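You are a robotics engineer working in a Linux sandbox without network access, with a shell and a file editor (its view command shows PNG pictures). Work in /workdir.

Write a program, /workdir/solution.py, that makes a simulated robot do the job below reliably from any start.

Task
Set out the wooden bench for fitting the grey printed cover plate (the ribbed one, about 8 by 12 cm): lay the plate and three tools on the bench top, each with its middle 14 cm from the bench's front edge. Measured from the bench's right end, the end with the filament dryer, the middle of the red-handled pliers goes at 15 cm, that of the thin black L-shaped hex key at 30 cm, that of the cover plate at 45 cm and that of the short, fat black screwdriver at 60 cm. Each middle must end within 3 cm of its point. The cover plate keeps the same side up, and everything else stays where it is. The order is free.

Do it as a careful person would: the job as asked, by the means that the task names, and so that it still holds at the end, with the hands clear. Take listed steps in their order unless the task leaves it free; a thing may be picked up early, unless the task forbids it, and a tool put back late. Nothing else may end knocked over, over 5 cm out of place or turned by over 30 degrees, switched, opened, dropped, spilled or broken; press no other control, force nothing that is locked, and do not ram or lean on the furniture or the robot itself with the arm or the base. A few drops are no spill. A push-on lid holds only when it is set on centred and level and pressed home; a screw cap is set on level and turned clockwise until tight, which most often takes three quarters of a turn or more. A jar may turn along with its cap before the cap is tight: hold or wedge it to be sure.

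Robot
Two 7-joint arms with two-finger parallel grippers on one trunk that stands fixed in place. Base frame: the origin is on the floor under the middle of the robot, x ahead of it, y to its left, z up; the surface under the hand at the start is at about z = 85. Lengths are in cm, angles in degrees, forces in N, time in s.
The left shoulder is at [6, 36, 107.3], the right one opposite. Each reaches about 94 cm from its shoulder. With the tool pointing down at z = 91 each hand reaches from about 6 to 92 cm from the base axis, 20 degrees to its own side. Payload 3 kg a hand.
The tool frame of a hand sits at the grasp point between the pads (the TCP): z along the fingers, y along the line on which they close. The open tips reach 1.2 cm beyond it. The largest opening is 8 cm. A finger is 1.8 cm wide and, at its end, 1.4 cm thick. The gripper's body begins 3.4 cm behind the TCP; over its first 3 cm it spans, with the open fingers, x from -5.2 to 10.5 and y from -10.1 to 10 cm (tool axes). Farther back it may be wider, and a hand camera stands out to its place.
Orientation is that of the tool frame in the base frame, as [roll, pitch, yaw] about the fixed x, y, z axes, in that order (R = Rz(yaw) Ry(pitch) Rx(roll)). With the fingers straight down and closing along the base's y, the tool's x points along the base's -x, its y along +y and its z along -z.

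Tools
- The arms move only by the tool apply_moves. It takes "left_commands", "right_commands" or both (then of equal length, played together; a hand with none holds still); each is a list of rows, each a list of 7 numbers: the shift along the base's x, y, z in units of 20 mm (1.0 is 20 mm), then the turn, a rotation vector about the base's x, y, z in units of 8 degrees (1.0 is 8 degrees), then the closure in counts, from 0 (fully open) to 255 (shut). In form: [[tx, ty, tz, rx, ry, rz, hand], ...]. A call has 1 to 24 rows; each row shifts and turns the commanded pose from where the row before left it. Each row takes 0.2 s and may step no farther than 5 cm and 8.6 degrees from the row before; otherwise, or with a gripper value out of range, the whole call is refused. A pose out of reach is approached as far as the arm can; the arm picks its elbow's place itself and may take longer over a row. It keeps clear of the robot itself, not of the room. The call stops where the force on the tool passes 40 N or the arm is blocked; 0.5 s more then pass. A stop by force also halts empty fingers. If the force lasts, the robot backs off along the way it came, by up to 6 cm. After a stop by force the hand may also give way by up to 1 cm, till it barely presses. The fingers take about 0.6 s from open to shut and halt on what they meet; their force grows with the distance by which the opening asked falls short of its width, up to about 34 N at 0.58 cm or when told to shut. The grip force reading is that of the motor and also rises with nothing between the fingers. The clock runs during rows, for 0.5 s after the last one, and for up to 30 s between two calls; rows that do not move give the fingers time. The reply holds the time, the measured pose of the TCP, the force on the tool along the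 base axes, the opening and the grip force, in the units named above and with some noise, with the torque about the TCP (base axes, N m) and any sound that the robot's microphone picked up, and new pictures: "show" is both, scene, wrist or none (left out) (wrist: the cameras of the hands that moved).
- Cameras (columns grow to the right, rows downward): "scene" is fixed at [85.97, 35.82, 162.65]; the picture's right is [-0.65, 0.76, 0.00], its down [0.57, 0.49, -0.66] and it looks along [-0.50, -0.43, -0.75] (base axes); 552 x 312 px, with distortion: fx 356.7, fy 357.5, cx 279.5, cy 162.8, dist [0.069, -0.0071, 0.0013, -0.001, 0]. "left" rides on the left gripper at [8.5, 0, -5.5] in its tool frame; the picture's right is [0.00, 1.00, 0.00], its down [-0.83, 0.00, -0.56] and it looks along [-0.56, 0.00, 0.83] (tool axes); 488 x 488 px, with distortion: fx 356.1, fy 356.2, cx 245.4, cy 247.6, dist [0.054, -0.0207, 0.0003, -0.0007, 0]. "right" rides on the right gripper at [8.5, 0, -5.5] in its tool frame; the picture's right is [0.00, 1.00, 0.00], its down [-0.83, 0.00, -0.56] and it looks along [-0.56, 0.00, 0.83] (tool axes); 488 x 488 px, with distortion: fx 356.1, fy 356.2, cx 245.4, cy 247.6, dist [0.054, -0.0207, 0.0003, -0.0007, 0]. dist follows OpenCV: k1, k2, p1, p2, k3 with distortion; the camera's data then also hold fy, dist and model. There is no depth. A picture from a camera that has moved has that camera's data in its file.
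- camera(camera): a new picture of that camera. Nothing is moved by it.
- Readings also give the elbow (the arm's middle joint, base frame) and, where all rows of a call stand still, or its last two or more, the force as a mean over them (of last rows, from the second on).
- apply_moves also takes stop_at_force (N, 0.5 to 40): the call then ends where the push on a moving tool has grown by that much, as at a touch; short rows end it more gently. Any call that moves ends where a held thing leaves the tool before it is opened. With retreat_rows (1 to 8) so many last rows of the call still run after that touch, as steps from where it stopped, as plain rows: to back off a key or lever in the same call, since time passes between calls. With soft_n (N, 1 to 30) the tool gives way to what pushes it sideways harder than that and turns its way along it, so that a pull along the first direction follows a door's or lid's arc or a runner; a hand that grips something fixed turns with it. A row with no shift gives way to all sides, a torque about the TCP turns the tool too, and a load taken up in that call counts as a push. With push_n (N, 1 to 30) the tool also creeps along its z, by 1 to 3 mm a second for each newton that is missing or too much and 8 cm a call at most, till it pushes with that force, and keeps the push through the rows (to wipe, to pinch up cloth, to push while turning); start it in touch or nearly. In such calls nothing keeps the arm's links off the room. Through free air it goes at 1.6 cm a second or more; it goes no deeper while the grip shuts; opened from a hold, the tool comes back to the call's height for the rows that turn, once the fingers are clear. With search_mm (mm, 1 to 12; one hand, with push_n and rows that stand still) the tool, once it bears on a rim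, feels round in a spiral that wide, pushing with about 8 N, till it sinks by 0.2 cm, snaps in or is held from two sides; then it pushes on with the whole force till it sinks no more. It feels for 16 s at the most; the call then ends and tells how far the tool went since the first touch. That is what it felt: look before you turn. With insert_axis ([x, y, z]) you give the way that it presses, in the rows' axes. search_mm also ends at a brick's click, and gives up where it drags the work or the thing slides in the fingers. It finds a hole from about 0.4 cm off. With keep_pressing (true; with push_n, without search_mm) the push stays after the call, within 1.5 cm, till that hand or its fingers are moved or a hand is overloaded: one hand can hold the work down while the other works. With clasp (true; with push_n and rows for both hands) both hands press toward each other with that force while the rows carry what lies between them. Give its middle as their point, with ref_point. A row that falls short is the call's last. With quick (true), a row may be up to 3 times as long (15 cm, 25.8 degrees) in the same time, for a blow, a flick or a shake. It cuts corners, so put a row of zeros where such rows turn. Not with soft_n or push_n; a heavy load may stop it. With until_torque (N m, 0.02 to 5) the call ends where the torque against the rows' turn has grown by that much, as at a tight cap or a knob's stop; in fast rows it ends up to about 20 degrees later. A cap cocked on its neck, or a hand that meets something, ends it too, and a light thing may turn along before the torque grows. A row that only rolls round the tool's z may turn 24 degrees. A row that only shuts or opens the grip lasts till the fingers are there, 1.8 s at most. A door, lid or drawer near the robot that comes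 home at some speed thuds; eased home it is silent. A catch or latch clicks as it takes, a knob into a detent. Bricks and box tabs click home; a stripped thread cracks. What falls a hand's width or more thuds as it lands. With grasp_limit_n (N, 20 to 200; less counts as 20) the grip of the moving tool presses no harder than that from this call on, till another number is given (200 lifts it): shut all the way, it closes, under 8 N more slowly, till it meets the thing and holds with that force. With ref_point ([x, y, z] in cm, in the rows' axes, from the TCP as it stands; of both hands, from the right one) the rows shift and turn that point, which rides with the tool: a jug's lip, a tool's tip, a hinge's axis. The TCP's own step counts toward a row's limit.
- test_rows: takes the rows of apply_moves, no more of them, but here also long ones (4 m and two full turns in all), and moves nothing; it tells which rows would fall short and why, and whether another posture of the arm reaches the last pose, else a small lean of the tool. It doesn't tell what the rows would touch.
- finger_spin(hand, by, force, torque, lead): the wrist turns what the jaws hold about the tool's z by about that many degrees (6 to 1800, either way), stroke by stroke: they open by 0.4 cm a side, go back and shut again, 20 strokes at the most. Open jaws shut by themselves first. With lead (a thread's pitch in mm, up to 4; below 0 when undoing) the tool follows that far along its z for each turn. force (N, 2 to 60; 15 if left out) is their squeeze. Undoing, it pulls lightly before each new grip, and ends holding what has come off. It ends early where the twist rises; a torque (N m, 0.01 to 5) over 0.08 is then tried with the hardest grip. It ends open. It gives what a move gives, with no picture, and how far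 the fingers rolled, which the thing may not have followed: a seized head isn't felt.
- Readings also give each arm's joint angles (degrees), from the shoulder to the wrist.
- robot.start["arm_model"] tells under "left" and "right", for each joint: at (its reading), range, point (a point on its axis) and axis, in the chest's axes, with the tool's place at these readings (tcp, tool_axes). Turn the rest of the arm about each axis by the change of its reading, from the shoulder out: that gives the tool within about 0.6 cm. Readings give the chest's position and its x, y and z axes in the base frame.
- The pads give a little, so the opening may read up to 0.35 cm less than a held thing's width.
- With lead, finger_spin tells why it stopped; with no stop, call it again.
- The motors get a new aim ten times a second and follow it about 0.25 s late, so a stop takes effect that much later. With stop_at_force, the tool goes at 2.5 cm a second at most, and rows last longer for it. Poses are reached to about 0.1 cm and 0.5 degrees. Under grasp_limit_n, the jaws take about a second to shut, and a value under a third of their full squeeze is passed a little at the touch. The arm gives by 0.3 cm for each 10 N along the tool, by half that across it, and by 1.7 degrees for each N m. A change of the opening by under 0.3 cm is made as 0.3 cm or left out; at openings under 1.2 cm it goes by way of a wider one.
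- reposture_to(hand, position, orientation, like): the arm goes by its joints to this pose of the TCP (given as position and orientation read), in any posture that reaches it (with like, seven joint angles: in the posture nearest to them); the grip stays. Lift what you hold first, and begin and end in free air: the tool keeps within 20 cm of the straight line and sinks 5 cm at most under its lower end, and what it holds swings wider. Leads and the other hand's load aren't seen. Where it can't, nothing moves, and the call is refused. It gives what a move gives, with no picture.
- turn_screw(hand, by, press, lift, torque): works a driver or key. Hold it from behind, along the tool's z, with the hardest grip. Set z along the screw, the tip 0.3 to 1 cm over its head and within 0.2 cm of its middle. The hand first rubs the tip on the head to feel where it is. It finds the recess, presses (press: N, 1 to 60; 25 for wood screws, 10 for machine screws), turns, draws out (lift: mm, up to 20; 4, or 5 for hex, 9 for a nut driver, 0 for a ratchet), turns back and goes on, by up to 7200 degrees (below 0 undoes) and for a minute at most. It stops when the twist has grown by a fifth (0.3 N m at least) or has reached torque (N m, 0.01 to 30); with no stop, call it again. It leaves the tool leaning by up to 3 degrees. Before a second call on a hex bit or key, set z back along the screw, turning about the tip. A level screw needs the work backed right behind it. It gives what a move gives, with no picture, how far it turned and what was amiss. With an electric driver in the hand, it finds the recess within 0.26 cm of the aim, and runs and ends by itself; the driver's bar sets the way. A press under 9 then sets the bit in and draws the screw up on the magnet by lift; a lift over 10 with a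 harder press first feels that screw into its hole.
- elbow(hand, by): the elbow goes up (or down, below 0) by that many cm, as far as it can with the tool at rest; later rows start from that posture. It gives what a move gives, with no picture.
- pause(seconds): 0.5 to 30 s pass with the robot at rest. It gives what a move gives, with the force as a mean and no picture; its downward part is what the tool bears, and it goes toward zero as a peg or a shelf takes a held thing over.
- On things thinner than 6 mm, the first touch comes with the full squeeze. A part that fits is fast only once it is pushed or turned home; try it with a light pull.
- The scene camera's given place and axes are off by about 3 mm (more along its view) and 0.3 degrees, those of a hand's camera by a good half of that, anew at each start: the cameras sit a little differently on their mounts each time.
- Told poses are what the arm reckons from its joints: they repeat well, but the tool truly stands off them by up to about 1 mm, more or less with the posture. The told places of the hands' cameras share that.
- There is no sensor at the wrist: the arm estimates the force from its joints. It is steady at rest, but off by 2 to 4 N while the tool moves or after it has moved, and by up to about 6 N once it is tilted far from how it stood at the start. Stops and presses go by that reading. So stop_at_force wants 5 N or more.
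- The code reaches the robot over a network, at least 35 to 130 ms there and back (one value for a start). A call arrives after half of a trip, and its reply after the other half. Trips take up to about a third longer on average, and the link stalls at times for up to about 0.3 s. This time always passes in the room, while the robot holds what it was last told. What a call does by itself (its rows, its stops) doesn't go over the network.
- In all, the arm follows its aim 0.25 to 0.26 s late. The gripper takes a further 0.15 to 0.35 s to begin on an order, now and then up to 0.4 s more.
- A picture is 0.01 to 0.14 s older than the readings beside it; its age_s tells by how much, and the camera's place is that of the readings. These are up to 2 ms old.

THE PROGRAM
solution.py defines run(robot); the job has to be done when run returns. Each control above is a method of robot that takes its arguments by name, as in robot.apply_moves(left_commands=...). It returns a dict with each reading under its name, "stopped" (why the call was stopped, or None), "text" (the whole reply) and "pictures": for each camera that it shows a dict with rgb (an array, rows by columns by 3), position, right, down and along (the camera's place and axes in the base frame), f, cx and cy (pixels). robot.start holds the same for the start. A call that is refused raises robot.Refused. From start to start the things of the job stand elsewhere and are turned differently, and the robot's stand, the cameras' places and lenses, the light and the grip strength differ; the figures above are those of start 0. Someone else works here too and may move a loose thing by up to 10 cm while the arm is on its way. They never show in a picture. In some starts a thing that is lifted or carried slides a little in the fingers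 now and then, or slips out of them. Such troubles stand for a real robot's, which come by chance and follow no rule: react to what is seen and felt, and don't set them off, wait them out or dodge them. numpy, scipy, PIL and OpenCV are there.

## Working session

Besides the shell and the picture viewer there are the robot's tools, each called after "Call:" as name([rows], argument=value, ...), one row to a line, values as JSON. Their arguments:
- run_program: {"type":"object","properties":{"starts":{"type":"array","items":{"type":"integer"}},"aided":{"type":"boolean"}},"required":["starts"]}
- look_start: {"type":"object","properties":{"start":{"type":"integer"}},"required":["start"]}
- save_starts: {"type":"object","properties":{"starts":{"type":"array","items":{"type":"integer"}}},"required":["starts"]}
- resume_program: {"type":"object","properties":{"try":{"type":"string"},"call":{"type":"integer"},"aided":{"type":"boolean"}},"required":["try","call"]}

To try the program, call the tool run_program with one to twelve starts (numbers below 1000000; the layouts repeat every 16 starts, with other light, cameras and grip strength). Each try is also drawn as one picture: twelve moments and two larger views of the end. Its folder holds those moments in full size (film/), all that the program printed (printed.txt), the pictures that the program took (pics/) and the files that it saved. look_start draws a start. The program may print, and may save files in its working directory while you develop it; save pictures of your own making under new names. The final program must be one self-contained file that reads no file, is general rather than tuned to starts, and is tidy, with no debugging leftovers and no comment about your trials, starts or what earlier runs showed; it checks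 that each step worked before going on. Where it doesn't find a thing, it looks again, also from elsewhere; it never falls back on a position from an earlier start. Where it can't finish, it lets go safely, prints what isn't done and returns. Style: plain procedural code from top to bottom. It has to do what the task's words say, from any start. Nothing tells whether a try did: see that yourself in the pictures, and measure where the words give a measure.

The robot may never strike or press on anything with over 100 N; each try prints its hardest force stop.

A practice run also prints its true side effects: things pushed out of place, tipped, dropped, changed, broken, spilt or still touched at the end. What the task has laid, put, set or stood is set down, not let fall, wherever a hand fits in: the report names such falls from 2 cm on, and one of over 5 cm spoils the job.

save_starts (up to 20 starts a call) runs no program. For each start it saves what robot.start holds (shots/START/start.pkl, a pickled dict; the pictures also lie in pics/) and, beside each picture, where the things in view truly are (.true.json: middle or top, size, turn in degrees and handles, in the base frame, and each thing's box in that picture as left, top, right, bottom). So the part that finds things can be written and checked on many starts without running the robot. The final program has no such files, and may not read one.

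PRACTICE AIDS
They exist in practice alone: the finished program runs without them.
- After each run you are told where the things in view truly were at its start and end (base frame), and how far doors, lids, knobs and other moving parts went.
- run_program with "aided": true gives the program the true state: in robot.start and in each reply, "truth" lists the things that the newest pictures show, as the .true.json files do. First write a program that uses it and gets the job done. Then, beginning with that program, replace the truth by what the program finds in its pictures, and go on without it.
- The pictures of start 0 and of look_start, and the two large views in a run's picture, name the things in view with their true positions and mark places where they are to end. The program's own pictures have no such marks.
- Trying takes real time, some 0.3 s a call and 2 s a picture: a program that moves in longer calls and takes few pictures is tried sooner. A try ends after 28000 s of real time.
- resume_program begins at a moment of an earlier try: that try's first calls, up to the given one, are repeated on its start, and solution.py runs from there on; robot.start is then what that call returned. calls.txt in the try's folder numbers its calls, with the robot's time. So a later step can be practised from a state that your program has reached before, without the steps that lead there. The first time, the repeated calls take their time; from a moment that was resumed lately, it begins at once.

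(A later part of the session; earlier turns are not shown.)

```bash
cd /workdir && bash /workdir/dev/build.sh && wc -l solution.py && awk 'length>100' solution.py && python3 -m pyflakes solution.py; cat dev/build.sh; sed -n 1,330p solution.py
```

```text
879 /workdir/solution.py
879 solution.py
#!/bin/bash
cd /workdir/dev
cat a_head.py b_shapes.py c_see.py d_move.py e_plan.py f_work.py g_run.py > /workdir/solution.py
for f in "$@"; do cat $f >> /workdir/solution.py; done
python -m pyflakes /workdir/solution.py 2>/dev/null; python -c "import ast;ast.parse(open('/workdir/solution.py').read())"; wc -l /workdir/solution.py
"""Lay the cover plate and three tools in a row on the bench.

The program finds the bench's corner with a hand camera and then repeats one round until
everything lies in place: survey the bench, pick a thing that is off its point, look at it
closely and move it. Tools are carried; the plate is too wide for the jaws and is slid.

Lengths are in cm, angles in degrees. Places are in the bench frame: u from the front edge,
v from the right end, h above the top. A thing's pose is [u, v, yaw, state], where state
is the angle by which the pliers stand open, or by which the hex key is rolled over.
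"""
import cv2
import numpy as np
from scipy.optimize import minimize
from scipy.spatial.transform import Rotation

BENCH_HEIGHT = 85.0
GOALS = {"pliers": (14.0, 15.0), "hex key": (14.0, 30.0),      # in the order of work
         "screwdriver": (14.0, 60.0), "cover plate": (14.0, 45.0)}
AIM = 1.2               # a thing farther than this from its point is moved again
ALLOWED = 3.0           # the distance that the task allows
MAX_ATTEMPTS = 10       # for each thing

CELL = 0.25             # size of a cell in maps of the bench top
MAP_U = np.arange(-2.0, 54.0, CELL)
MAP_V = np.arange(-2.0, 116.0, CELL)
FAIR_MATCH = 0.65       # least match between a shape and a picture that counts as found
SURE_MATCH = 0.84       # below this, the thing is looked for from more places
CORK_HEIGHT = 3.0       # the sanding block shows only by its speckled top

# The dryer's console. Its face, its start key and its dial are each given by how far their
# middle lies to the left of the key, how wide they are and how far they stand out.
CONSOLE_HEIGHT = 7.0
KEY_HEIGHT = 3.8
CONSOLE_PARTS = [(8.2, 21.0, -0.5), (0.0, 2.2, 0.7), (15.2, 3.0, 1.5)]
MARGIN = 0.4            # least room between the hand and the equipment

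SHOULDERS = {"left": np.array([6.0, 36.0, 107.3]), "right": np.array([6.0, -36.0, 107.3])}
WRIST_REACH = 80.4      # from shoulder to wrist, arm stretched
WRIST = np.array([0.0, 0.0, -21.0])         # these three in tool axes
CAMERA = np.array([8.5, 0.0, -5.5])
HAND_CORNERS = np.array([(x, side * y, z) for side in (1, -1) for x, y, z in (
    (2.3, 10.1, -3.4), (-2.3, 10.1, -3.4), (-5.2, 1.8, -4.4), (11.0, 2.5, -4.6))])
FULLY_OPEN = 8.0
TOUCH_FORCE = 7.0
BUMP_FORCE = 14.0
CLEAR_HEIGHT = 16.0     # the hand moves freely above this

# Where a hand's camera surveys the bench from, and where a hand waits while the other works.
STATIONS = [("right", (9, 24, 45)), ("left", (9, 68, 45))]
SPARE_STATIONS = [("left", (9, 88, 45)), ("right", (7, 42, 42)),
                  ("right", (12, 20, 36)), ("left", (12, 60, 36))]
WAITING = {"right": (6, 15, 40), "left": (6, 82, 40)}


# ---------------------------------------------------------------- shapes of the things

def turned(points, angle):
    """Points (x, y, ...) turned about the vertical."""
    c, s = np.cos(np.radians(angle)), np.sin(np.radians(angle))
    points = np.array(points, float)
    points[..., :2] = points[..., :2] @ [[c, s], [-s, c]]
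    return points


def prism(outline, low, high):
    return np.array([(x, y, h) for x, y in outline for h in (low, high)])


def box(x0, x1, y0, y1, height):
    return prism([(x0, y0), (x1, y0), (x1, y1), (x0, y1)], 0.0, height)


def rod(rings, height, slope=0.0):
    """A round part that lies about along x, from rings (x, y, radius)."""
    angles = np.linspace(0, 2 * np.pi, 12, endpoint=False)
    return np.array([(x, y + r * np.cos(a), height + slope * x + r * np.sin(a))
                     for x, y, r in rings for a in angles])


PIVOT = np.array([4.8, 0.0, 0.0])
PLIERS_HALF = [
    ("grey", prism([(8.7, 0), (8.7, -0.45), (6.5, -1.15), (4.2, -1.0), (3.7, 0)], 0.4, 1.2)),
    ("grey", rod([(4.0, 0.55, 0.5), (1.5, 1.5, 0.5)], 0.8)),
    ("red", rod([(1.4, 1.55, 0.6), (0.7, 1.68, 0.75), (-1.5, 1.9, 0.66)], 0.8)),
    ("red", rod([(-1.5, 1.9, 0.66), (-5.0, 2.08, 0.64)], 0.8)),
    ("red", rod([(-5.0, 2.08, 0.64), (-8.6, 2.0, 0.5)], 0.8))]
SHAPES = {
    "cover plate": [("grey", box(-6, 6, -4, 4, 2.0))],
    "hex key": [("dark", box(-4.75, 4.7, -1.8, -1.35, 0.35)),
                ("dark", box(4.25, 4.7, -1.8, 1.8, 0.35))],
    "screwdriver": [("grey", rod([(0.5, 0, 0.27), (4.5, 0, 0.25)], 1.15, -0.1)),
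                    ("black", rod([(-4.3, 0, 1.3), (-3.9, 0, 1.62), (-2.8, 0, 1.8),
                                   (0.5, 0, 1.33)], 1.15, -0.1))]}
STATES = {"pliers": (0, 14, 28), "hex key": (0, 180), "screwdriver": (0,), "cover plate": (0,)}


def on_bench(points, pose):
    """Points of a thing's own frame in the bench frame."""
    points = turned(points, pose[2])
    points[..., :2] += pose[:2]
    return points


def on_pliers_half(points, side, spread):
    """Points of one half of the pliers, swung about the pivot; side is 1 or -1."""
    return (turned(points - PIVOT, -spread / 2) + PIVOT) * [1, side, 1]


def parts(name, pose):
    """The convex parts of a thing as (colour, corner points in the bench frame)."""
    if name == "pliers":
        shape = [(colour, on_pliers_half(points, side, pose[3]))
                 for colour, points in PLIERS_HALF for side in (1, -1)]
    else:
        side = np.cos(np.radians(pose[3]))
        shape = [(colour, points * [1, side, 1]) for colour, points in SHAPES[name]]
    return [(colour, on_bench(points, pose)) for colour, points in shape]


# ---------------------------------------------------------------- reading pictures

def ramp(value, zero, one):
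    return np.clip((value - zero) / (one - zero), 0, 1).astype(np.float32)


def blurred(image, sigma):
    return cv2.GaussianBlur(np.float32(image), (0, 0), sigma)


def disc(radius):
    return cv2.getStructuringElement(cv2.MORPH_ELLIPSE, (2 * int(round(radius)) + 1,) * 2)


def colour_maps(rgb, seen, fingers):
    """How surely each pixel has each colour, judged against the wood and the grey fingers."""
    smooth = blurred(rgb, 0.7) + 5
    warmth = np.log(smooth[..., 0] / smooth[..., 2])
    redness = np.log(smooth[..., 0] / smooth[..., 1])
    neutral = np.percentile(warmth[fingers & (smooth.max(2) < 245)], 25)
    brown = seen & (warmth > neutral + 0.35) & (np.abs(redness / 0.4 - warmth) < 0.55 * warmth)
    if brown.mean() < 0.02:
        brown = seen
    warmth = (warmth - neutral) / max(np.median(warmth[brown]) - neutral, 0.35)
    redness -= np.median(redness[brown])
    grey = ramp(warmth, 0.75, 0.5)
    red = ramp(redness, 0.2, 0.4)
    wood = (1 - grey) * (1 - red) * ramp(warmth, 1.8, 1.5) * ramp(redness, -0.3, -0.2) * seen
    level = smooth[..., 1] / np.median(smooth[brown, 1])
    shade = level * blurred(wood + 1e-4, 15) / blurred((wood + 1e-4) * level, 15)
    black = grey * ramp(shade, 1.25, 0.95) * ramp(level, 1.3, 1.0)
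    dark = np.maximum(black, ramp(shade, 0.75, 0.5))
    black = np.maximum(black, (1 - red) * ramp(level, 0.44, 0.32))
    wood *= 1 - dark
    cork = speckled(smooth[..., 1], shade, wood)
    return {"grey": grey, "red": red, "green": ramp(redness, -0.7, -0.9), "black": black,
            "dark": dark, "wood": wood * ~cork, "cork": cork}


def speckled(brightness, shade, wood):
    """Where something has the colour of the wood but not its streaky grain, as cork does."""
    inner = cv2.erode(np.uint8(wood > 0.5), disc(5)) > 0
    if not inner.any():
        return inner
    speckle = cv2.cornerMinEigenVal(blurred(np.sqrt(brightness), 0.9), 5)
    rough = inner & (speckle > 4 * np.median(speckle[inner]))
    share = blurred(rough, 4) / (blurred(inner, 4) + 0.05)
    patches = np.uint8((share > 0.6) & (blurred(shade, 2) > 0.85))
    return cv2.dilate(cv2.morphologyEx(patches, cv2.MORPH_OPEN, disc(9)), disc(2)) > 0


def make_view(picture, gap, bench):
    """A hand camera's picture, straightened and sorted into colours, in the bench frame."""
    lens = np.array([[picture["f"], 0, picture["cx"]],
                     [0, picture["fy"], picture["cy"]], [0, 0, 1]])
    distortion = np.array(picture["dist"], float)
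    rgb = cv2.undistort(np.uint8(picture["rgb"]), lens, distortion)
    inside = cv2.undistort(np.ones(rgb.shape[:2], np.float32), lens, distortion) > 0.99
    rows, columns = np.indices(inside.shape)
    fingers = (((rows - lens[1, 2]) / lens[1, 1] > 0.23)
               & (np.abs(columns - lens[0, 2]) / lens[0, 0] > (gap / 2 - 0.35) / 11))
    seen = cv2.erode(np.uint8(inside & ~fingers), disc(2)) > 0
    axes = turned([picture["right"], picture["down"], picture["along"]], -bench["yaw"])
    view = colour_maps(rgb, seen, inside & fingers)
    view["seen"] = np.float32(seen)
    view["eye"] = turned(np.array(picture["position"]) - bench["origin"], -bench["yaw"])
    view["projection"] = lens @ axes
    return view


def pixels(view, points):
    image = (points - view["eye"]) @ view["projection"].T
    return np.clip(image[..., :2] / np.maximum(image[..., 2:], 0.3), -9000, 9000)


def from_above(view, image, height, us=MAP_U, vs=MAP_V):
    """An image of the view, redrawn as a map of the level plane at that height."""
    u, v = np.meshgrid(us, vs, indexing="ij")
    at = np.float32(pixels(view, np.dstack([u, v, np.full_like(u, height)])))
    return cv2.remap(np.float32(image), at[..., 0], at[..., 1], cv2.INTER_LINEAR)


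def fill(image, points, value):
    """Paint the convex hull of points (column, row)."""
    cv2.fillConvexPoly(image, cv2.convexHull(np.int32(np.round(points * 16))), value, shift=4)


def silhouettes(name, pose, size, place):
    """A thing drawn as one mask for each of its colours; place maps points to pixels."""
    labels, colours = np.zeros(size, np.uint8), []
    for colour, points in parts(name, pose):
        if colour not in colours:
            colours.append(colour)
        fill(labels, place(points), colours.index(colour) + 1)
    return {colour: labels == i + 1 for i, colour in enumerate(colours)}


def in_picture(view, name, pose):
    return silhouettes(name, pose, view["seen"].shape, lambda points: pixels(view, points))


def grown(masks, radius):
    return cv2.dilate(np.uint8(sum(masks.values())), disc(radius)) > 0


def templates(name, yaw, state):
    """A thing from above, as weights on map cells for each colour and for the rim around it."""
    cells, fine = 2 * int(11 / CELL) + 1, CELL / 3
    masks = silhouettes(name, np.array([0, 0, yaw, state]), (3 * cells,) * 2,
                        lambda points: points[:, 1::-1] / fine + 3 * cells // 2)
    area = sum(mask.sum() for mask in masks.values()) / 9
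    weights = {colour: cv2.resize(np.float32(mask), (cells,) * 2, interpolation=cv2.INTER_AREA)
               for colour, mask in masks.items()}
    body = {colour: weight > 0.4 for colour, weight in weights.items()}
    rim = grown(body, 1.25 / CELL) & ~grown(body, 0.5 / CELL)
    return {"not wood": np.float32(rim / -rim.sum()),
            **{colour: weight / area for colour, weight in weights.items()}}


def rough_pose(view, name, vs, back):
    """The pose on a stretch of the bench at which a thing's outline fits best."""
    us = MAP_U[MAP_U < back + 8]
    shape = parts(name, np.zeros(4))
    height = max(points[:, 2].max() for _, points in shape) / 2
    images = {colour: cv2.dilate(view[colour], disc(1)) * view["seen"] for colour, _ in shape}
    images["not wood"] = view["seen"] - view["wood"]
    maps = {colour: from_above(view, image, height, us, vs) for colour, image in images.items()}
    possible = np.outer((us > 2) & (us < back), vs > 2)
    best, best_pose = -np.inf, None
    for state in STATES[name]:
        for yaw in range(0, 180 if name == "cover plate" else 360, 4 if name == "hex key" else 6):
            score = sum(cv2.filter2D(maps[colour], -1, weights, borderType=cv2.BORDER_CONSTANT)
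                        for colour, weights in templates(name, yaw, state).items())
            i, j = np.unravel_index(np.where(possible, score, -1).argmax(), score.shape)
            if score[i, j] > best:
                best, best_pose = score[i, j], np.array([us[i], vs[j], yaw, state], float)
    return best_pose


def fitted_pose(view, name, pose):
    """The pose near a given one at which the thing best covers its colours."""
    votes = {colour: (2 * view[colour] - 1) * view["seen"] for colour, _ in parts(name, pose)}
    steps = np.diag([0.5, 0.5, 5.0, 6.0])[:4 if name == "pliers" else 3]

    def misfit(change):
        masks = in_picture(view, name, pose + change @ steps)
        return -sum(votes[colour][mask].sum() for colour, mask in masks.items())

    simplex = np.vstack([np.zeros(len(steps)), np.eye(len(steps))])
    for size in (1.0, -0.5):
        options = {"initial_simplex": size * simplex, "xatol": 0.05, "fatol": 5, "maxfev": 150}
        pose = pose + minimize(misfit, simplex[0], method="Nelder-Mead", options=options).x @ steps
    return pose


def match(view, name, pose):
    """From 0 to 1: how well a thing has its colours and wood around it; how much of it shows."""
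    masks = in_picture(view, name, pose)
    seen = view["seen"] > 0
    pixels_per_cm = 350 / np.linalg.norm(view["eye"] - [pose[0], pose[1], 0])
    rim = grown(masks, 1.1 * pixels_per_cm) & ~grown(masks, 0.35 * pixels_per_cm) & seen
    inside = np.concatenate([cv2.dilate(view[colour], disc(1))[mask & seen]
                             for colour, mask in masks.items()])
    if len(inside) < 50 or not rim.any():
        return 0.0, 0.0
    at = np.float32(pixels(view, np.vstack([points for _, points in parts(name, pose)])))
    shown = cv2.remap(view["seen"], at[:, :1], at[:, 1:], cv2.INTER_NEAREST).mean()
    return inside.mean() + view["wood"][rim].mean() - 1, shown


def locate(view, name, back, near=None):
    """How well a thing shows in a view, and its pose; near narrows the search."""
    middle, reach = (view["eye"][1], 42) if near is None else (near[1], 24)
    vs = MAP_V[np.abs(MAP_V - middle) < reach]
    pose = fitted_pose(view, name, rough_pose(view, name, vs, back))
    fit, shown = match(view, name, pose)
    return fit - 0.4 * (1 - shown), pose


def bench_corner(view):
    """The bench's front right corner and its yaw in the view's frame, or None."""
    us, vs = (np.arange(-45, 45, CELL) + view["eye"][axis] for axis in (0, 1))
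    seen = from_above(view, view["seen"], 0, us, vs) > 0.99
    wood = np.uint8(seen & (from_above(view, view["wood"], 0, us, vs) > 0.5))
    wood = cv2.morphologyEx(cv2.morphologyEx(wood, cv2.MORPH_CLOSE, disc(2)),
                            cv2.MORPH_OPEN, disc(4))
    count, labels, stats, _ = cv2.connectedComponentsWithStats(wood)
    if count < 2:
        return None
    top = labels == 1 + stats[1:, cv2.CC_STAT_AREA].argmax()
    front = [(us[i] - CELL / 2, vs[j]) for j, i in enumerate(top.argmax(0))
             if i > 6 and seen[i - 6, j]]
    end = [(us[i], vs[j] - CELL / 2) for i, j in enumerate(top.argmax(1))
           if j > 6 and seen[i, j - 6]]
    if not front or not end:
        return None
    fits = []
    for yaw in np.arange(-25, 25, 0.2):
        edges = turned(front, -yaw)[:, 0], turned(end, -yaw)[:, 1]
        corner = [np.median(edge) for edge in edges]
        lengths = [CELL * ramp(np.abs(edge - at), 0.8, 0).sum() for edge, at in zip(edges, corner)]
        fits.append((sum(lengths), min(lengths), yaw, corner))
    _, shorter, yaw, corner = max(fits)
    return (turned(corner + [0], yaw), yaw) if shorter > 12 else None


def start_key(view):
    """Where the dryer's start key is, a green spot on its black console, or None."""
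    green, dark = (from_above(view, view[colour] * view["seen"], KEY_HEIGHT)
                   for colour in ("green", "dark"))
    score = blurred(green, 0.7 / CELL) * (blurred(dark, 2 / CELL) > 0.4) * (MAP_V < 40)
python3.13: No module named pyflakes
```

```bash
sleep 2; cd /workdir && sed -n 330,620p solution.py
```

```text
    score = blurred(green, 0.7 / CELL) * (blurred(dark, 2 / CELL) > 0.4) * (MAP_V < 40)
    i, j = np.unravel_index(score.argmax(), score.shape)
    return np.array([MAP_U[i], MAP_V[j]]) if score[i, j] > 0.3 else None


def patches_over(area, cells):
    """Those map cells that belong to connected patches larger than that."""
    _, labels, stats, _ = cv2.connectedComponentsWithStats(np.uint8(cells))
    return (labels > 0) & (stats[labels, cv2.CC_STAT_AREA] * CELL ** 2 > area)


def clearance_map(views, name, pose):
    """For each cell of the bench top, the distance to anything but the named thing."""
    bare = taken = cork = np.zeros((len(MAP_U), len(MAP_V)), bool)
    for view in views:
        shown = view["seen"] * ~grown(in_picture(view, name, pose), 6)
        bare = bare | (from_above(view, shown * view["wood"], 0) > 0.5)
        taken = taken | (from_above(view, shown * (1 - view["wood"]), 0) > 0.5)
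        cork = cork | patches_over(35, from_above(view, shown * view["cork"], CORK_HEIGHT) > 0.5)
    clutter = patches_over(3, taken & ~bare) | cork
    return cv2.distanceTransform(np.uint8(~clutter), cv2.DIST_L2, 5) * CELL


# ---------------------------------------------------------------- moving the hands

def pointing(yaw=0.0, lean=0.0):
    """Tool axes with the fingers down; lean tips them away from the camera's side."""
    return Rotation.from_euler("ZY", [yaw, 180 - lean], degrees=True)


def tip_height(lean):
    """Height of the TCP above a level surface that the finger tips touch."""
    return np.interp(lean, [0, 12, 20], [1.22, 1.35, 1.5])


def to_bench(job, point):
    return turned(np.array(point) - job["bench"]["origin"], -job["bench"]["yaw"])


def tcp(job, hand):
    return to_bench(job, job["reading"][hand + "_position"])


def gap(job, hand):
    return job["reading"][hand + "_finger_gap"]


def reaches(job, hand, place, axes, margin=1.0):
    wrist = place + axes.apply(WRIST)
    return np.linalg.norm(wrist - to_bench(job, SHOULDERS[hand])) < WRIST_REACH - margin


def shift(job, hand, by, turn=(0, 0, 0), step=4.0, **options):
    """Shift and turn the hand along a straight line; False if it was stopped."""
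    by, turn = turned([by, turn], job["bench"]["yaw"])
    count = int(np.ceil(max(1, np.linalg.norm(by) / step, np.linalg.norm(turn) / 8)))
    closure = round(255 * (1 - job["opening"][hand] / FULLY_OPEN))
    row = (by / count / 2).tolist() + (turn / count / 8).tolist() + [closure]
    for done in range(0, count, 24):
        rows = {hand + "_commands": [row] * min(24, count - done)}
        job["reading"] = job["robot"].apply_moves(**rows, **options)
        if job["reading"]["stopped"]:
            return False
    return True


def move(job, hand, place, axes, **options):
    """Take the hand to a pose; False if it didn't get there."""
    now = Rotation.from_euler("xyz", job["reading"][hand + "_orientation"], degrees=True)
    now = Rotation.from_euler("z", -job["bench"]["yaw"], degrees=True) * now
    turn = (axes * now.inv()).as_rotvec(degrees=True)
    return (shift(job, hand, place - tcp(job, hand), turn, **options)
            and np.linalg.norm(place - tcp(job, hand)) < 1.0)


def set_opening(job, hand, opening):
    job["opening"][hand] = float(np.clip(opening, 0, FULLY_OPEN))
    shift(job, hand, (0, 0, 0))


def feel_way(job, hand, place):
    """Creep to a place; False if the hand is held up twice at one spot on the way."""
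    left = np.inf
    for _ in range(5):
        arrived = shift(job, hand, place - tcp(job, hand), step=0.4, stop_at_force=TOUCH_FORCE)
        before, left = left, np.linalg.norm(place - tcp(job, hand))
        if arrived or left < 0.3:
            return True
        if left > before - 0.3:
            break
    return False


def touch(job, hand, place):
    """Lower the finger tips gently onto a surface; False unless they meet it about at place."""
    if not feel_way(job, hand, place + [0, 0, 0.6]):
        return False
    for _ in range(3):
        sink = place - [0, 0, 0.8] - tcp(job, hand)
        if shift(job, hand, sink, step=0.1, stop_at_force=TOUCH_FORCE):
            break
        if tcp(job, hand)[2] < place[2] + 0.25:
            return tcp(job, hand)[2] > place[2] - 0.5
    return False


def holding(job, hand):
    return job["opening"][hand] == 0 and gap(job, hand) > 0.15


def let_go(job, hand):
    """Set down whatever the hand holds, lift the hand clear and open it."""
    if holding(job, hand):
        feel_way(job, hand, np.append(tcp(job, hand)[:2], job["grip height"]))
        set_opening(job, hand, gap(job, hand) + 1.6)
    if tcp(job, hand)[2] < CLEAR_HEIGHT:
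        shift(job, hand, (0, 0, CLEAR_HEIGHT - tcp(job, hand)[2]), step=2.5)
    if job["opening"][hand] < FULLY_OPEN:
        set_opening(job, hand, FULLY_OPEN)


def look(job, hand):
    picture = job["robot"].camera(camera=hand)["pictures"][hand]
    return make_view(picture, gap(job, hand), job["bench"])


def look_from(job, hand, eye, lean):
    """A view with the hand's camera at that place, or nearer the robot if it is out of reach."""
    axes = pointing(0, lean)
    place = eye - axes.apply(CAMERA)
    for _ in range(20):
        if not reaches(job, hand, place, axes):
            place[0] -= 1
    move(job, hand, place, axes)
    return look(job, hand)


# ---------------------------------------------------------------- planning

def cells_under(shapes):
    """The map cells under convex shapes, each given by its corner points."""
    covered = np.zeros((len(MAP_U), len(MAP_V)), np.uint8)
    for points in shapes:
        fill(covered, (points[:, 1::-1] - [MAP_V[0], MAP_U[0]]) / CELL, 1)
    return np.argwhere(covered)


def clearances(space, cells, by=(0, 0)):
    """The distance to other things at each of these cells, once shifted."""
    at = np.clip(cells + np.int32(np.round(np.divide(by, CELL))), 0, np.array(space.shape) - 1)
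    return space[at[:, 0], at[:, 1]]


def hold(label, spot, yaw, lean, opening):
    """A way to set the hand on a thing: TCP and yaw in the thing's own frame."""
    return {"label": label, "spot": np.array(spot, float), "yaw": yaw, "lean": lean,
            "opening": opening}


def hand_pose(way, pose):
    return on_bench(way["spot"], pose), pointing(pose[2] + way["yaw"], way["lean"])


def finger_shapes(way, pose):
    place, axes = hand_pose(way, pose)
    faces = way["opening"] / 2 + np.array([0, 1.5])
    return [place + axes.apply([(x, side * y, 1.0) for x in (-0.9, 0.9) for y in faces])
            for side in (1, -1)]


def finger_clearance(space, way, pose):
    return clearances(space, cells_under(finger_shapes(way, pose))).min()


def back_room(job, way, pose):
    """How far the hand stays from the equipment at the back and from the dryer's controls."""
    place, axes = hand_pose(way, pose)
    body = place + axes.apply(HAND_CORNERS)
    overhang = np.where(body[:, 2] > CONSOLE_HEIGHT + 1, 2.0, 0.0)
    rooms = [job["back"] + overhang - body[:, 0]]
    low_parts = finger_shapes(way, pose) + ([body] if way["lean"] == 0 else [])
    u, v = (CELL * cells_under(low_parts) + [MAP_U[0], MAP_V[0]] - job["start key"]).T
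    for left, width, length in CONSOLE_PARTS:
        rooms.append(np.maximum(-length - u, np.abs(v - left) - width / 2))
    return np.concatenate(rooms).min()


def tries(job, way, pose):
    """How often a way was tried on the thing and left it about where it lies."""
    return sum(label == way["label"] and np.linalg.norm(place - pose[:2]) < 1.5
               for label, place in job["tried"])


def grips(name, pose):
    """The grips on a tool, best first, as (name, TCP, the tool's width there, opening)."""
    if name == "hex key":
        long_leg = -1.55 * np.cos(np.radians(pose[3]))
        return [(f"long leg at {x}", (x, long_leg, tip_height(0)), 0.5, opening)
                for opening in (3.0, 2.0) for x in (1.0, 0.0, 2.0, -1.0, 3.0, -3.0)]
    if name == "screwdriver":
        handle = [(f"handle at {x}", (x, 0, 1.7), 3.4, opening)
                  for opening in (5.2, 4.6) for x in (-2.5, -2.0, -3.1)]
        return handle + [("shaft", (2.2, 0, 1.4), 0.55, 2.2)]
    handles = []
    for x, width in ((0.6, 4.8), (-2.5, 5.2)):
        opening = width + 2.4 + 2 * (PIVOT[0] - x) * np.sin(np.radians(max(pose[3], 0)) / 2)
        if opening < FULLY_OPEN + 1:
            handles.append((f"handles at {x}", (x, 0, 1.4), width, min(opening, FULLY_OPEN)))
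    return handles + [("head", (5.4, 0, 1.4), 2.3, 4.6)]


def best_grip(job, hand, name, pose, space):
    """The grip on a tool that leaves the fingers room and has failed least, or None."""
    easy_yaw = 25 if hand == "right" else -25
    yaw = (pose[2] - easy_yaw + 90) % 180 - 90 + easy_yaw - pose[2]
    best, best_way = -np.inf, None
    for rank, (label, spot, width, opening) in enumerate(grips(name, pose)):
        way = dict(hold(label, spot, yaw, 0, opening), width=width)
        room = min(finger_clearance(space, way, pose), 0.7)
        score = room - 0.03 * rank - tries(job, way, pose)
        if (score > best and back_room(job, way, pose) > MARGIN
                and reaches(job, hand, *hand_pose(way, pose), margin=0.3)):
            best, best_way = score, way
    return best_way


def hooks(pose):
    """The ways to set the fingers behind the pliers, best first: wide apart and in line with
    them, closer together and square to the bench, or shut behind the rear handle."""
    side = 1 if np.sin(np.radians(pose[2])) < 0 else -1
    head = np.array([4.7, side * 1.25, 0])
    handle = np.array([(-1.5, 2.55, 0), (-4.6, 2.7, 0), (-6.6, 2.7, 0), (-8.6, 2.6, 0)])
    near, middle, far, end = on_pliers_half(handle, side, max(pose[3], 0))
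    in_line = np.degrees(np.arctan2(head[1] - middle[1], head[0] - middle[0])) + side * 90
    for label, first, second, yaw in (
            ("wide hook", head, middle, in_line), ("square hook", head, near, -pose[2]),
            ("handle hook", middle, far, -pose[2]), ("end hook", far, end, -pose[2])):
        stagger, span, _ = np.abs(turned(first - second, -yaw))
        for lean, distance in ((20, 1.15), (28, 0.95)):
            offset = turned([distance + 0.65 * stagger, 0, tip_height(lean) + 0.3], yaw)
            if stagger < 1.2 * span:
                yield hold(label, (first + second) / 2 + offset, yaw, lean,
                           np.clip(span - 1.4, 0.3, FULLY_OPEN))


def best_hook(job, hand, pose, space):
    """The first untried hook that there is room for, or None; it leans far only if it must."""
    for way in hooks(pose):
        if (back_room(job, way, pose) > (MARGIN if way["lean"] > 20 else 1.4)
                and not tries(job, way, pose) and finger_clearance(space, way, pose) > 0
                and reaches(job, hand, *hand_pose(way, pose))):
            return way
    return None


def best_press(job, hand, name, pose):
    """A way to set the finger tips on the plate or on the pliers' pivot, or None: of those
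    that have failed least, the most upright and central one that there is room for."""
    if name == "pliers":
        top, opening, choices = (4.6, 0, 1.1), 0.3, ((15, 0), (22, 0), (28, 0))
    else:
        top, opening, choices = (0, 0, 2.0), 3.8, ((15, 0), (22, 0), (22, 1.5), (28, 2), (28, 3.5))
    ways = []
    for lean, forward in choices:
        spot = top + turned([-forward, 0, tip_height(lean)], -pose[2])
        way = hold(f"press at {lean}, {forward}", spot, -pose[2], lean, opening)
        if back_room(job, way, pose) > MARGIN and reaches(job, hand, *hand_pose(way, pose)):
            ways.append(way)
    return min(ways, key=lambda way: tries(job, way, pose), default=None)


def best_route(space, cells, routes):
    """The clearest of some routes, and the area of other things that it runs into.
    A route is a list of its corners, as shifts from where the cells are."""
    at_start = (clearances(space, cells) == 0).sum()
    ranked = []
    for index, route in enumerate(routes):
        cost, overlap = 0.0, 0.0
        for start, end in zip([np.zeros(2)] + route, route):
            length = np.linalg.norm(end - start)
            stops = np.linspace(start, end, int(np.ceil(length / 0.75)) + 1)[1:]
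            for stop in stops:
                room = clearances(space, cells, stop)
                area = max((room == 0).sum() - at_start, 0) * CELL ** 2
                cost += length / len(stops) * (0.05 + max(1.5 - room.min(), 0) ** 2 + 2 * area)
                overlap = max(overlap, area)
        ranked.append((cost + 0.1 * len(route), index, overlap))
    _, index, overlap = min(ranked)
    return routes[index], overlap
```

```bash
sleep 2; cd /workdir && sed -n 620,950p solution.py
```

```text
def forward_shift(space, pose, pull):
    """The clearest straight shift that brings the pliers that much nearer the front."""
    cells = cells_under([points for _, points in parts("pliers", pose)])
    routes = [[pull * np.array([-1, aside])] for aside in (0, -0.12, 0.12, -0.25, 0.25, -0.5, 0.5)]
    return best_route(space, cells, routes)[0][0]


def route_to(job, hand, name, pose, way, space, goal):
    """A thing's route to a goal, or to the nearest place in the row that is free and within
    this hand's reach, and the area that it runs into; the route is None if there is none."""
    place, axes = hand_pose(way, pose)
    shapes = [points for _, points in parts(name, pose)]
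    cells = cells_under(shapes + finger_shapes(way, pose))
    to_goal = goal - pose[:2]
    for short in np.arange(0, max(abs(to_goal[1]) - 3, 1), 2):
        end = to_goal - [0, np.copysign(short, to_goal[1])]
        if (reaches(job, hand, place + [*end, 0], axes, margin=2.0)
                and (clearances(space, cells, end) == 0).sum() * CELL ** 2 < 1):
            break
    else:
        return None, 0.0
    routes = [[end]]
    for lane in [end[0], *np.arange(7, 27, 2) - pose[0]]:
        for aside in (0.0, -1.5, 1.5, 0.5 * end[1], 0.75 * end[1]):
            corners = np.array([(0, 0), (0, aside), (lane, aside), (lane, end[1]), end])
            route = [b for a, b in zip(corners, corners[1:]) if np.any(a != b)]
            if all(reaches(job, hand, place + [*corner, 0], axes, margin=0.3) for corner in route):
                routes.append(route)
    return best_route(space, cells, routes)


# ---------------------------------------------------------------- moving one thing

def checked_pose(job, hand, name, pose, slack):
    """A thing's pose after a new look, or None if it is more than slack from where it was."""
    view = look(job, hand)
    seen = fitted_pose(view, name, pose)
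    fit, shown = match(view, name, seen)
    if fit < 0.5 or np.linalg.norm(seen[:2] - pose[:2]) > slack or abs(seen[2] - pose[2]) > 7:
        print(f"No longer in the same place: {name}.")
        return None
    return seen if shown > 0.9 else pose


def over(way, pose, rise):
    """The hand's pose on its way down to a thing: along the fingers, the last 2 cm plumb."""
    place, axes = hand_pose(way, pose)
    along = axes.apply([0, 0, 1.0])
    return place + [*(along[:2] * (2 - rise)), rise], axes


def approach(job, hand, name, pose, way):
    """Bring the hand down to just over a thing, looking between the fingers on the way.
    Returns the thing's pose, or None if it has moved or the hand's way isn't free."""
    job["tried"].append((way["label"], pose[:2]))
    job["opening"][hand] = max(way["opening"], 3.0)
    free = move(job, hand, *over(way, pose, 12))
    for rise, slack in ((8, 1.2), (4, 0.7)):
        free = free and move(job, hand, *over(way, pose, rise), step=2.0)
        if free:
            pose = checked_pose(job, hand, name, pose, slack)
            if pose is None:
                return None
            free = back_room(job, way, pose) > MARGIN / 2
    job["opening"][hand] = way["opening"]
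    return pose if free and feel_way(job, hand, over(way, pose, 2)[0]) else None


def follow(job, hand, route, **options):
    """Shift the hand along a route; False if it is stopped or its grip changes."""
    width = gap(job, hand)
    for start, end in zip([np.zeros(2)] + route, route):
        if not shift(job, hand, [*(end - start), 0], **options):
            return False
        if abs(gap(job, hand) - width) > min(0.6 * width + 0.05, 0.8):
            return False
    return True


def carry(job, hand, name, pose, way, space):
    """Grip a tool and carry it to just over its point, low enough that a fall does no harm."""
    if route_to(job, hand, name, pose, way, space, GOALS[name])[0] is None:
        return "no free place"
    pose = approach(job, hand, name, pose, way)
    if pose is None:
        return "the approach was broken off"
    place = hand_pose(way, pose)[0]
    if name == "hex key":       # so thin that the tips must be just off the bench
        down = touch(job, hand, place) and shift(job, hand, (0, 0, 0.05))
    else:
        down = feel_way(job, hand, place)
    if not down:
        return "a finger met something"
    job["grip height"] = tcp(job, hand)[2]
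    set_opening(job, hand, 0)
    if not holding(job, hand) or abs(gap(job, hand) - way["width"]) > 1.0:
        return "the grip missed"
    route, overlap = route_to(job, hand, name, pose, way, space, GOALS[name])
    if route is None:
        return "no free place"
    lifted = shift(job, hand, (0, 0, 1.5 if overlap < 0.5 else 4.0), step=1.0)
    if lifted and holding(job, hand) and follow(job, hand, route, step=2.0):
        return None
    set_opening(job, hand, 0)       # after a slip, the jaws may still be shutting
    return "held up on the way" if holding(job, hand) else "slipped out of the fingers"


def draw_forward(job, hand, pose, way, space):
    """Draw the pliers away from the back with the fingers, to where they can be gripped."""
    pose = approach(job, hand, "pliers", pose, way)
    if pose is None:
        return "the approach was broken off"
    if not feel_way(job, hand, hand_pose(way, pose)[0]):
        return "a finger met something"
    pull = forward_shift(space, pose, np.clip(pose[0] - (job["back"] - 16), 4, 12))
    drawn = follow(job, hand, [pull], step=1.0, stop_at_force=BUMP_FORCE)
    shift(job, hand, (0.5, 0, 0))
    return None if drawn else "held up on the way"


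def slide(job, hand, name, pose, space, goal):
    """Press the finger tips lightly on a thing and slide it to a goal."""
    way = best_press(job, hand, name, pose)
    if way is None:
        return "out of reach"
    route, overlap = route_to(job, hand, name, pose, way, space, goal)
    if route is None or overlap > 3:
        return "no free way"
    planned, pose = pose, approach(job, hand, name, pose, way)
    if pose is None:
        return "the approach was broken off"
    if not touch(job, hand, hand_pose(way, pose)[0]):
        return "the fingers missed the top"
    if name == "cover plate" and checked_pose(job, hand, name, pose, 1.5) is None:
        return "the fingers landed off their spot"
    shift(job, hand, (0, 0, -0.25))
    route[-1] = route[-1] + planned[:2] - pose[:2]
    slid = follow(job, hand, route, step=1.0, stop_at_force=BUMP_FORCE)
    return None if slid else "held up on the way"


def work_on(job, hand, name, pose, views):
    """One attempt at a thing. Returns None, or what went wrong."""
    other = "left" if hand == "right" else "right"
    if not move(job, other, np.array(WAITING[other], float), pointing()):
        return "the other hand couldn't make room"
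    view = look_from(job, hand, (pose[0] - 15, pose[1], 26), 0)
    score, pose = locate(view, name, job["back"], near=pose)
    if score < FAIR_MATCH:
        return "not found in the close look"
    space = clearance_map(views + [view], name, pose)
    if name == "cover plate":
        return slide(job, hand, name, pose, space, GOALS[name])
    grip = best_grip(job, hand, name, pose, space)
    cramped = grip is None or back_room(job, grip, pose) < 1.0
    if name == "pliers" and cramped and pose[0] > job["back"] - 18:
        hook = best_hook(job, hand, pose, space)
        if hook is not None:
            return draw_forward(job, hand, pose, hook, space)
        if grip is None:
            return slide(job, hand, name, pose, space, pose[:2] + forward_shift(space, pose, 5))
    if grip is None:
        return "no room for a grip"
    return carry(job, hand, name, pose, grip, space)


# ---------------------------------------------------------------- the job

def adopt_corner(job, view):
    """Move the bench frame to the corner that a view shows; False if it shows none."""
    found = bench_corner(view)
    if found is not None:
        bench = job["bench"]
        job["bench"] = {"origin": bench["origin"] + turned(found[0], bench["yaw"]),
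                        "yaw": bench["yaw"] + found[1]}
    return found is not None


def find_bench(job):
    """Find the bench's front right corner, and the dryer, which stands out farthest at the back."""
    for ahead, aside in ((38, 4), (38, -4), (28, 4), (48, 4), (38, 14)):
        eye = (SHOULDERS["right"][0] + ahead, SHOULDERS["right"][1] + aside, 45)
        if adopt_corner(job, look_from(job, "right", eye, -20)):
            break
    else:
        return False
    for eye in ((9, 20, 45), (8, 16, 42), (6, 22, 47)):
        if adopt_corner(job, look_from(job, "right", eye, -15)):
            job["start key"] = start_key(look(job, "right"))
            if job["start key"] is not None:
                job["back"] = job["start key"][0]
                return True
    return False


def survey(job):
    """Views of the bench, and the poses of the things that they show."""
    views, poses, scores = [], {}, dict.fromkeys(GOALS, FAIR_MATCH)
    lower_hand_first = sorted(STATIONS, key=lambda station: tcp(job, station[0])[2])
    for station in lower_hand_first + SPARE_STATIONS:
        sought = [name for name in GOALS if station in STATIONS or scores[name] < SURE_MATCH]
        if not sought:
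            break
        views.append(look_from(job, station[0], station[1], -10))
        for name in sought:
            score, pose = locate(views[-1], name, job["back"])
            if score > scores[name]:
                scores[name], poses[name] = score, pose
    return views, poses


def nearer_hand(job, name, pose):
    """The hand that reaches a thing and has the shorter stretch to it and to its point."""
    def stretch(hand):
        shoulder = to_bench(job, SHOULDERS[hand])[:2]
        to_thing, to_goal = (np.linalg.norm(at - shoulder) for at in (pose[:2], GOALS[name]))
        return max(to_goal, to_thing) + 5 * max(to_thing - (WRIST_REACH - 3), 0)
    return min(SHOULDERS, key=stretch)


def lay_out(job):
    """Survey and move things until all lie in place or nothing more can be done."""
    attempts = dict.fromkeys(GOALS, 0)
    while True:
        views, poses = survey(job)
        job["off"] = {name: np.linalg.norm(poses[name][:2] - GOALS[name])
                      for name in GOALS if name in poses}
        to_do = [name for name, off in job["off"].items()
                 if off > AIM and attempts[name] < MAX_ATTEMPTS]
        if not to_do:
            return
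        name = min(to_do, key=lambda name: attempts[name] // 5)
        attempts[name] += 1
        hand = nearer_hand(job, name, poses[name])
        trouble = work_on(job, hand, name, poses[name], views)
        let_go(job, hand)
        if trouble:
            print(f"Attempt {attempts[name]} at the {name}: {trouble}.")


def run(robot):
    job = {"robot": robot, "reading": robot.start, "off": {}, "tried": [],
           "opening": dict.fromkeys(SHOULDERS, FULLY_OPEN),
           "bench": {"origin": np.array([0.0, 0.0, BENCH_HEIGHT]), "yaw": 0.0}}
    try:
        if find_bench(job):
            lay_out(job)
        else:
            print("The bench's corner or its dryer wasn't found.")
    except robot.Refused as refusal:
        print(f"A move was refused: {refusal}")
        for hand in SHOULDERS:
            let_go(job, hand)
    for name in GOALS:
        if name not in job["off"]:
            print(f"Not done: {name}, not found.")
        else:
            verdict = "Done" if job["off"][name] < ALLOWED else "Not done"
            print(f"{verdict}: {name}, last seen {job['off'][name]:.1f} cm from the goal.")
```

```bash
cd /workdir && python - <<'E'
import ast,re,collections
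src=open('solution.py').read()
t=ast.parse(src)
names=collections.Counter(n.id for n in ast.walk(t) if isinstance(n,ast.Name) and isinstance(n.ctx,ast.Load))
defs=[n.name for n in t.body if isinstance(n,ast.FunctionDef)]+[x.id for n in t.body if isinstance(n,ast.Assign) for x in n.targets if isinstance(x,ast.Name)]
print('unused',[d for d in defs if names[d]==0])
print('dups',[d for d,c in collections.Counter(defs).items() if c>1])
import builtins
for f in t.body:
    if isinstance(f,ast.FunctionDef):
        st={n.id for n in ast.walk(f) if isinstance(n,ast.Name) and isinstance(n.ctx,ast.Store)}|{a.arg for n in ast.walk(f) if isinstance(n,(ast.FunctionDef,ast.Lambda)) for a in n.args.args+([n.args.kwarg] if n.args.kwarg else [])}|{n.name for n in ast.walk(f) if isinstance(n,ast.FunctionDef)}|{n.name for n in ast.walk(f) if isinstance(n,ast.ExceptHandler) and n.name}
        ld={n.id for n in ast.walk(f) if isinstance(n,ast.Name) and isinstance(n.ctx,ast.Load)}
        u=[x for x in st-ld if x!='_' and x!=f.name]
        und=[x for x in ld-st if x not in defs and not hasattr(builtins,x) and x not in('np','cv2','minimize','Rotation')]
        if u or und: print(f.name,'unused',u,'undefined',und)
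print(re.findall(r'open\(|imwrite|truth|pickle|debug',src))
E
md5sum solution.py; cp solution.py /workdir/dev/final_candidate.py
```

```text
unused ['run']
dups []
[]
bc4a24fedd9a3cfcd261c440a354b3f7  solution.py
```

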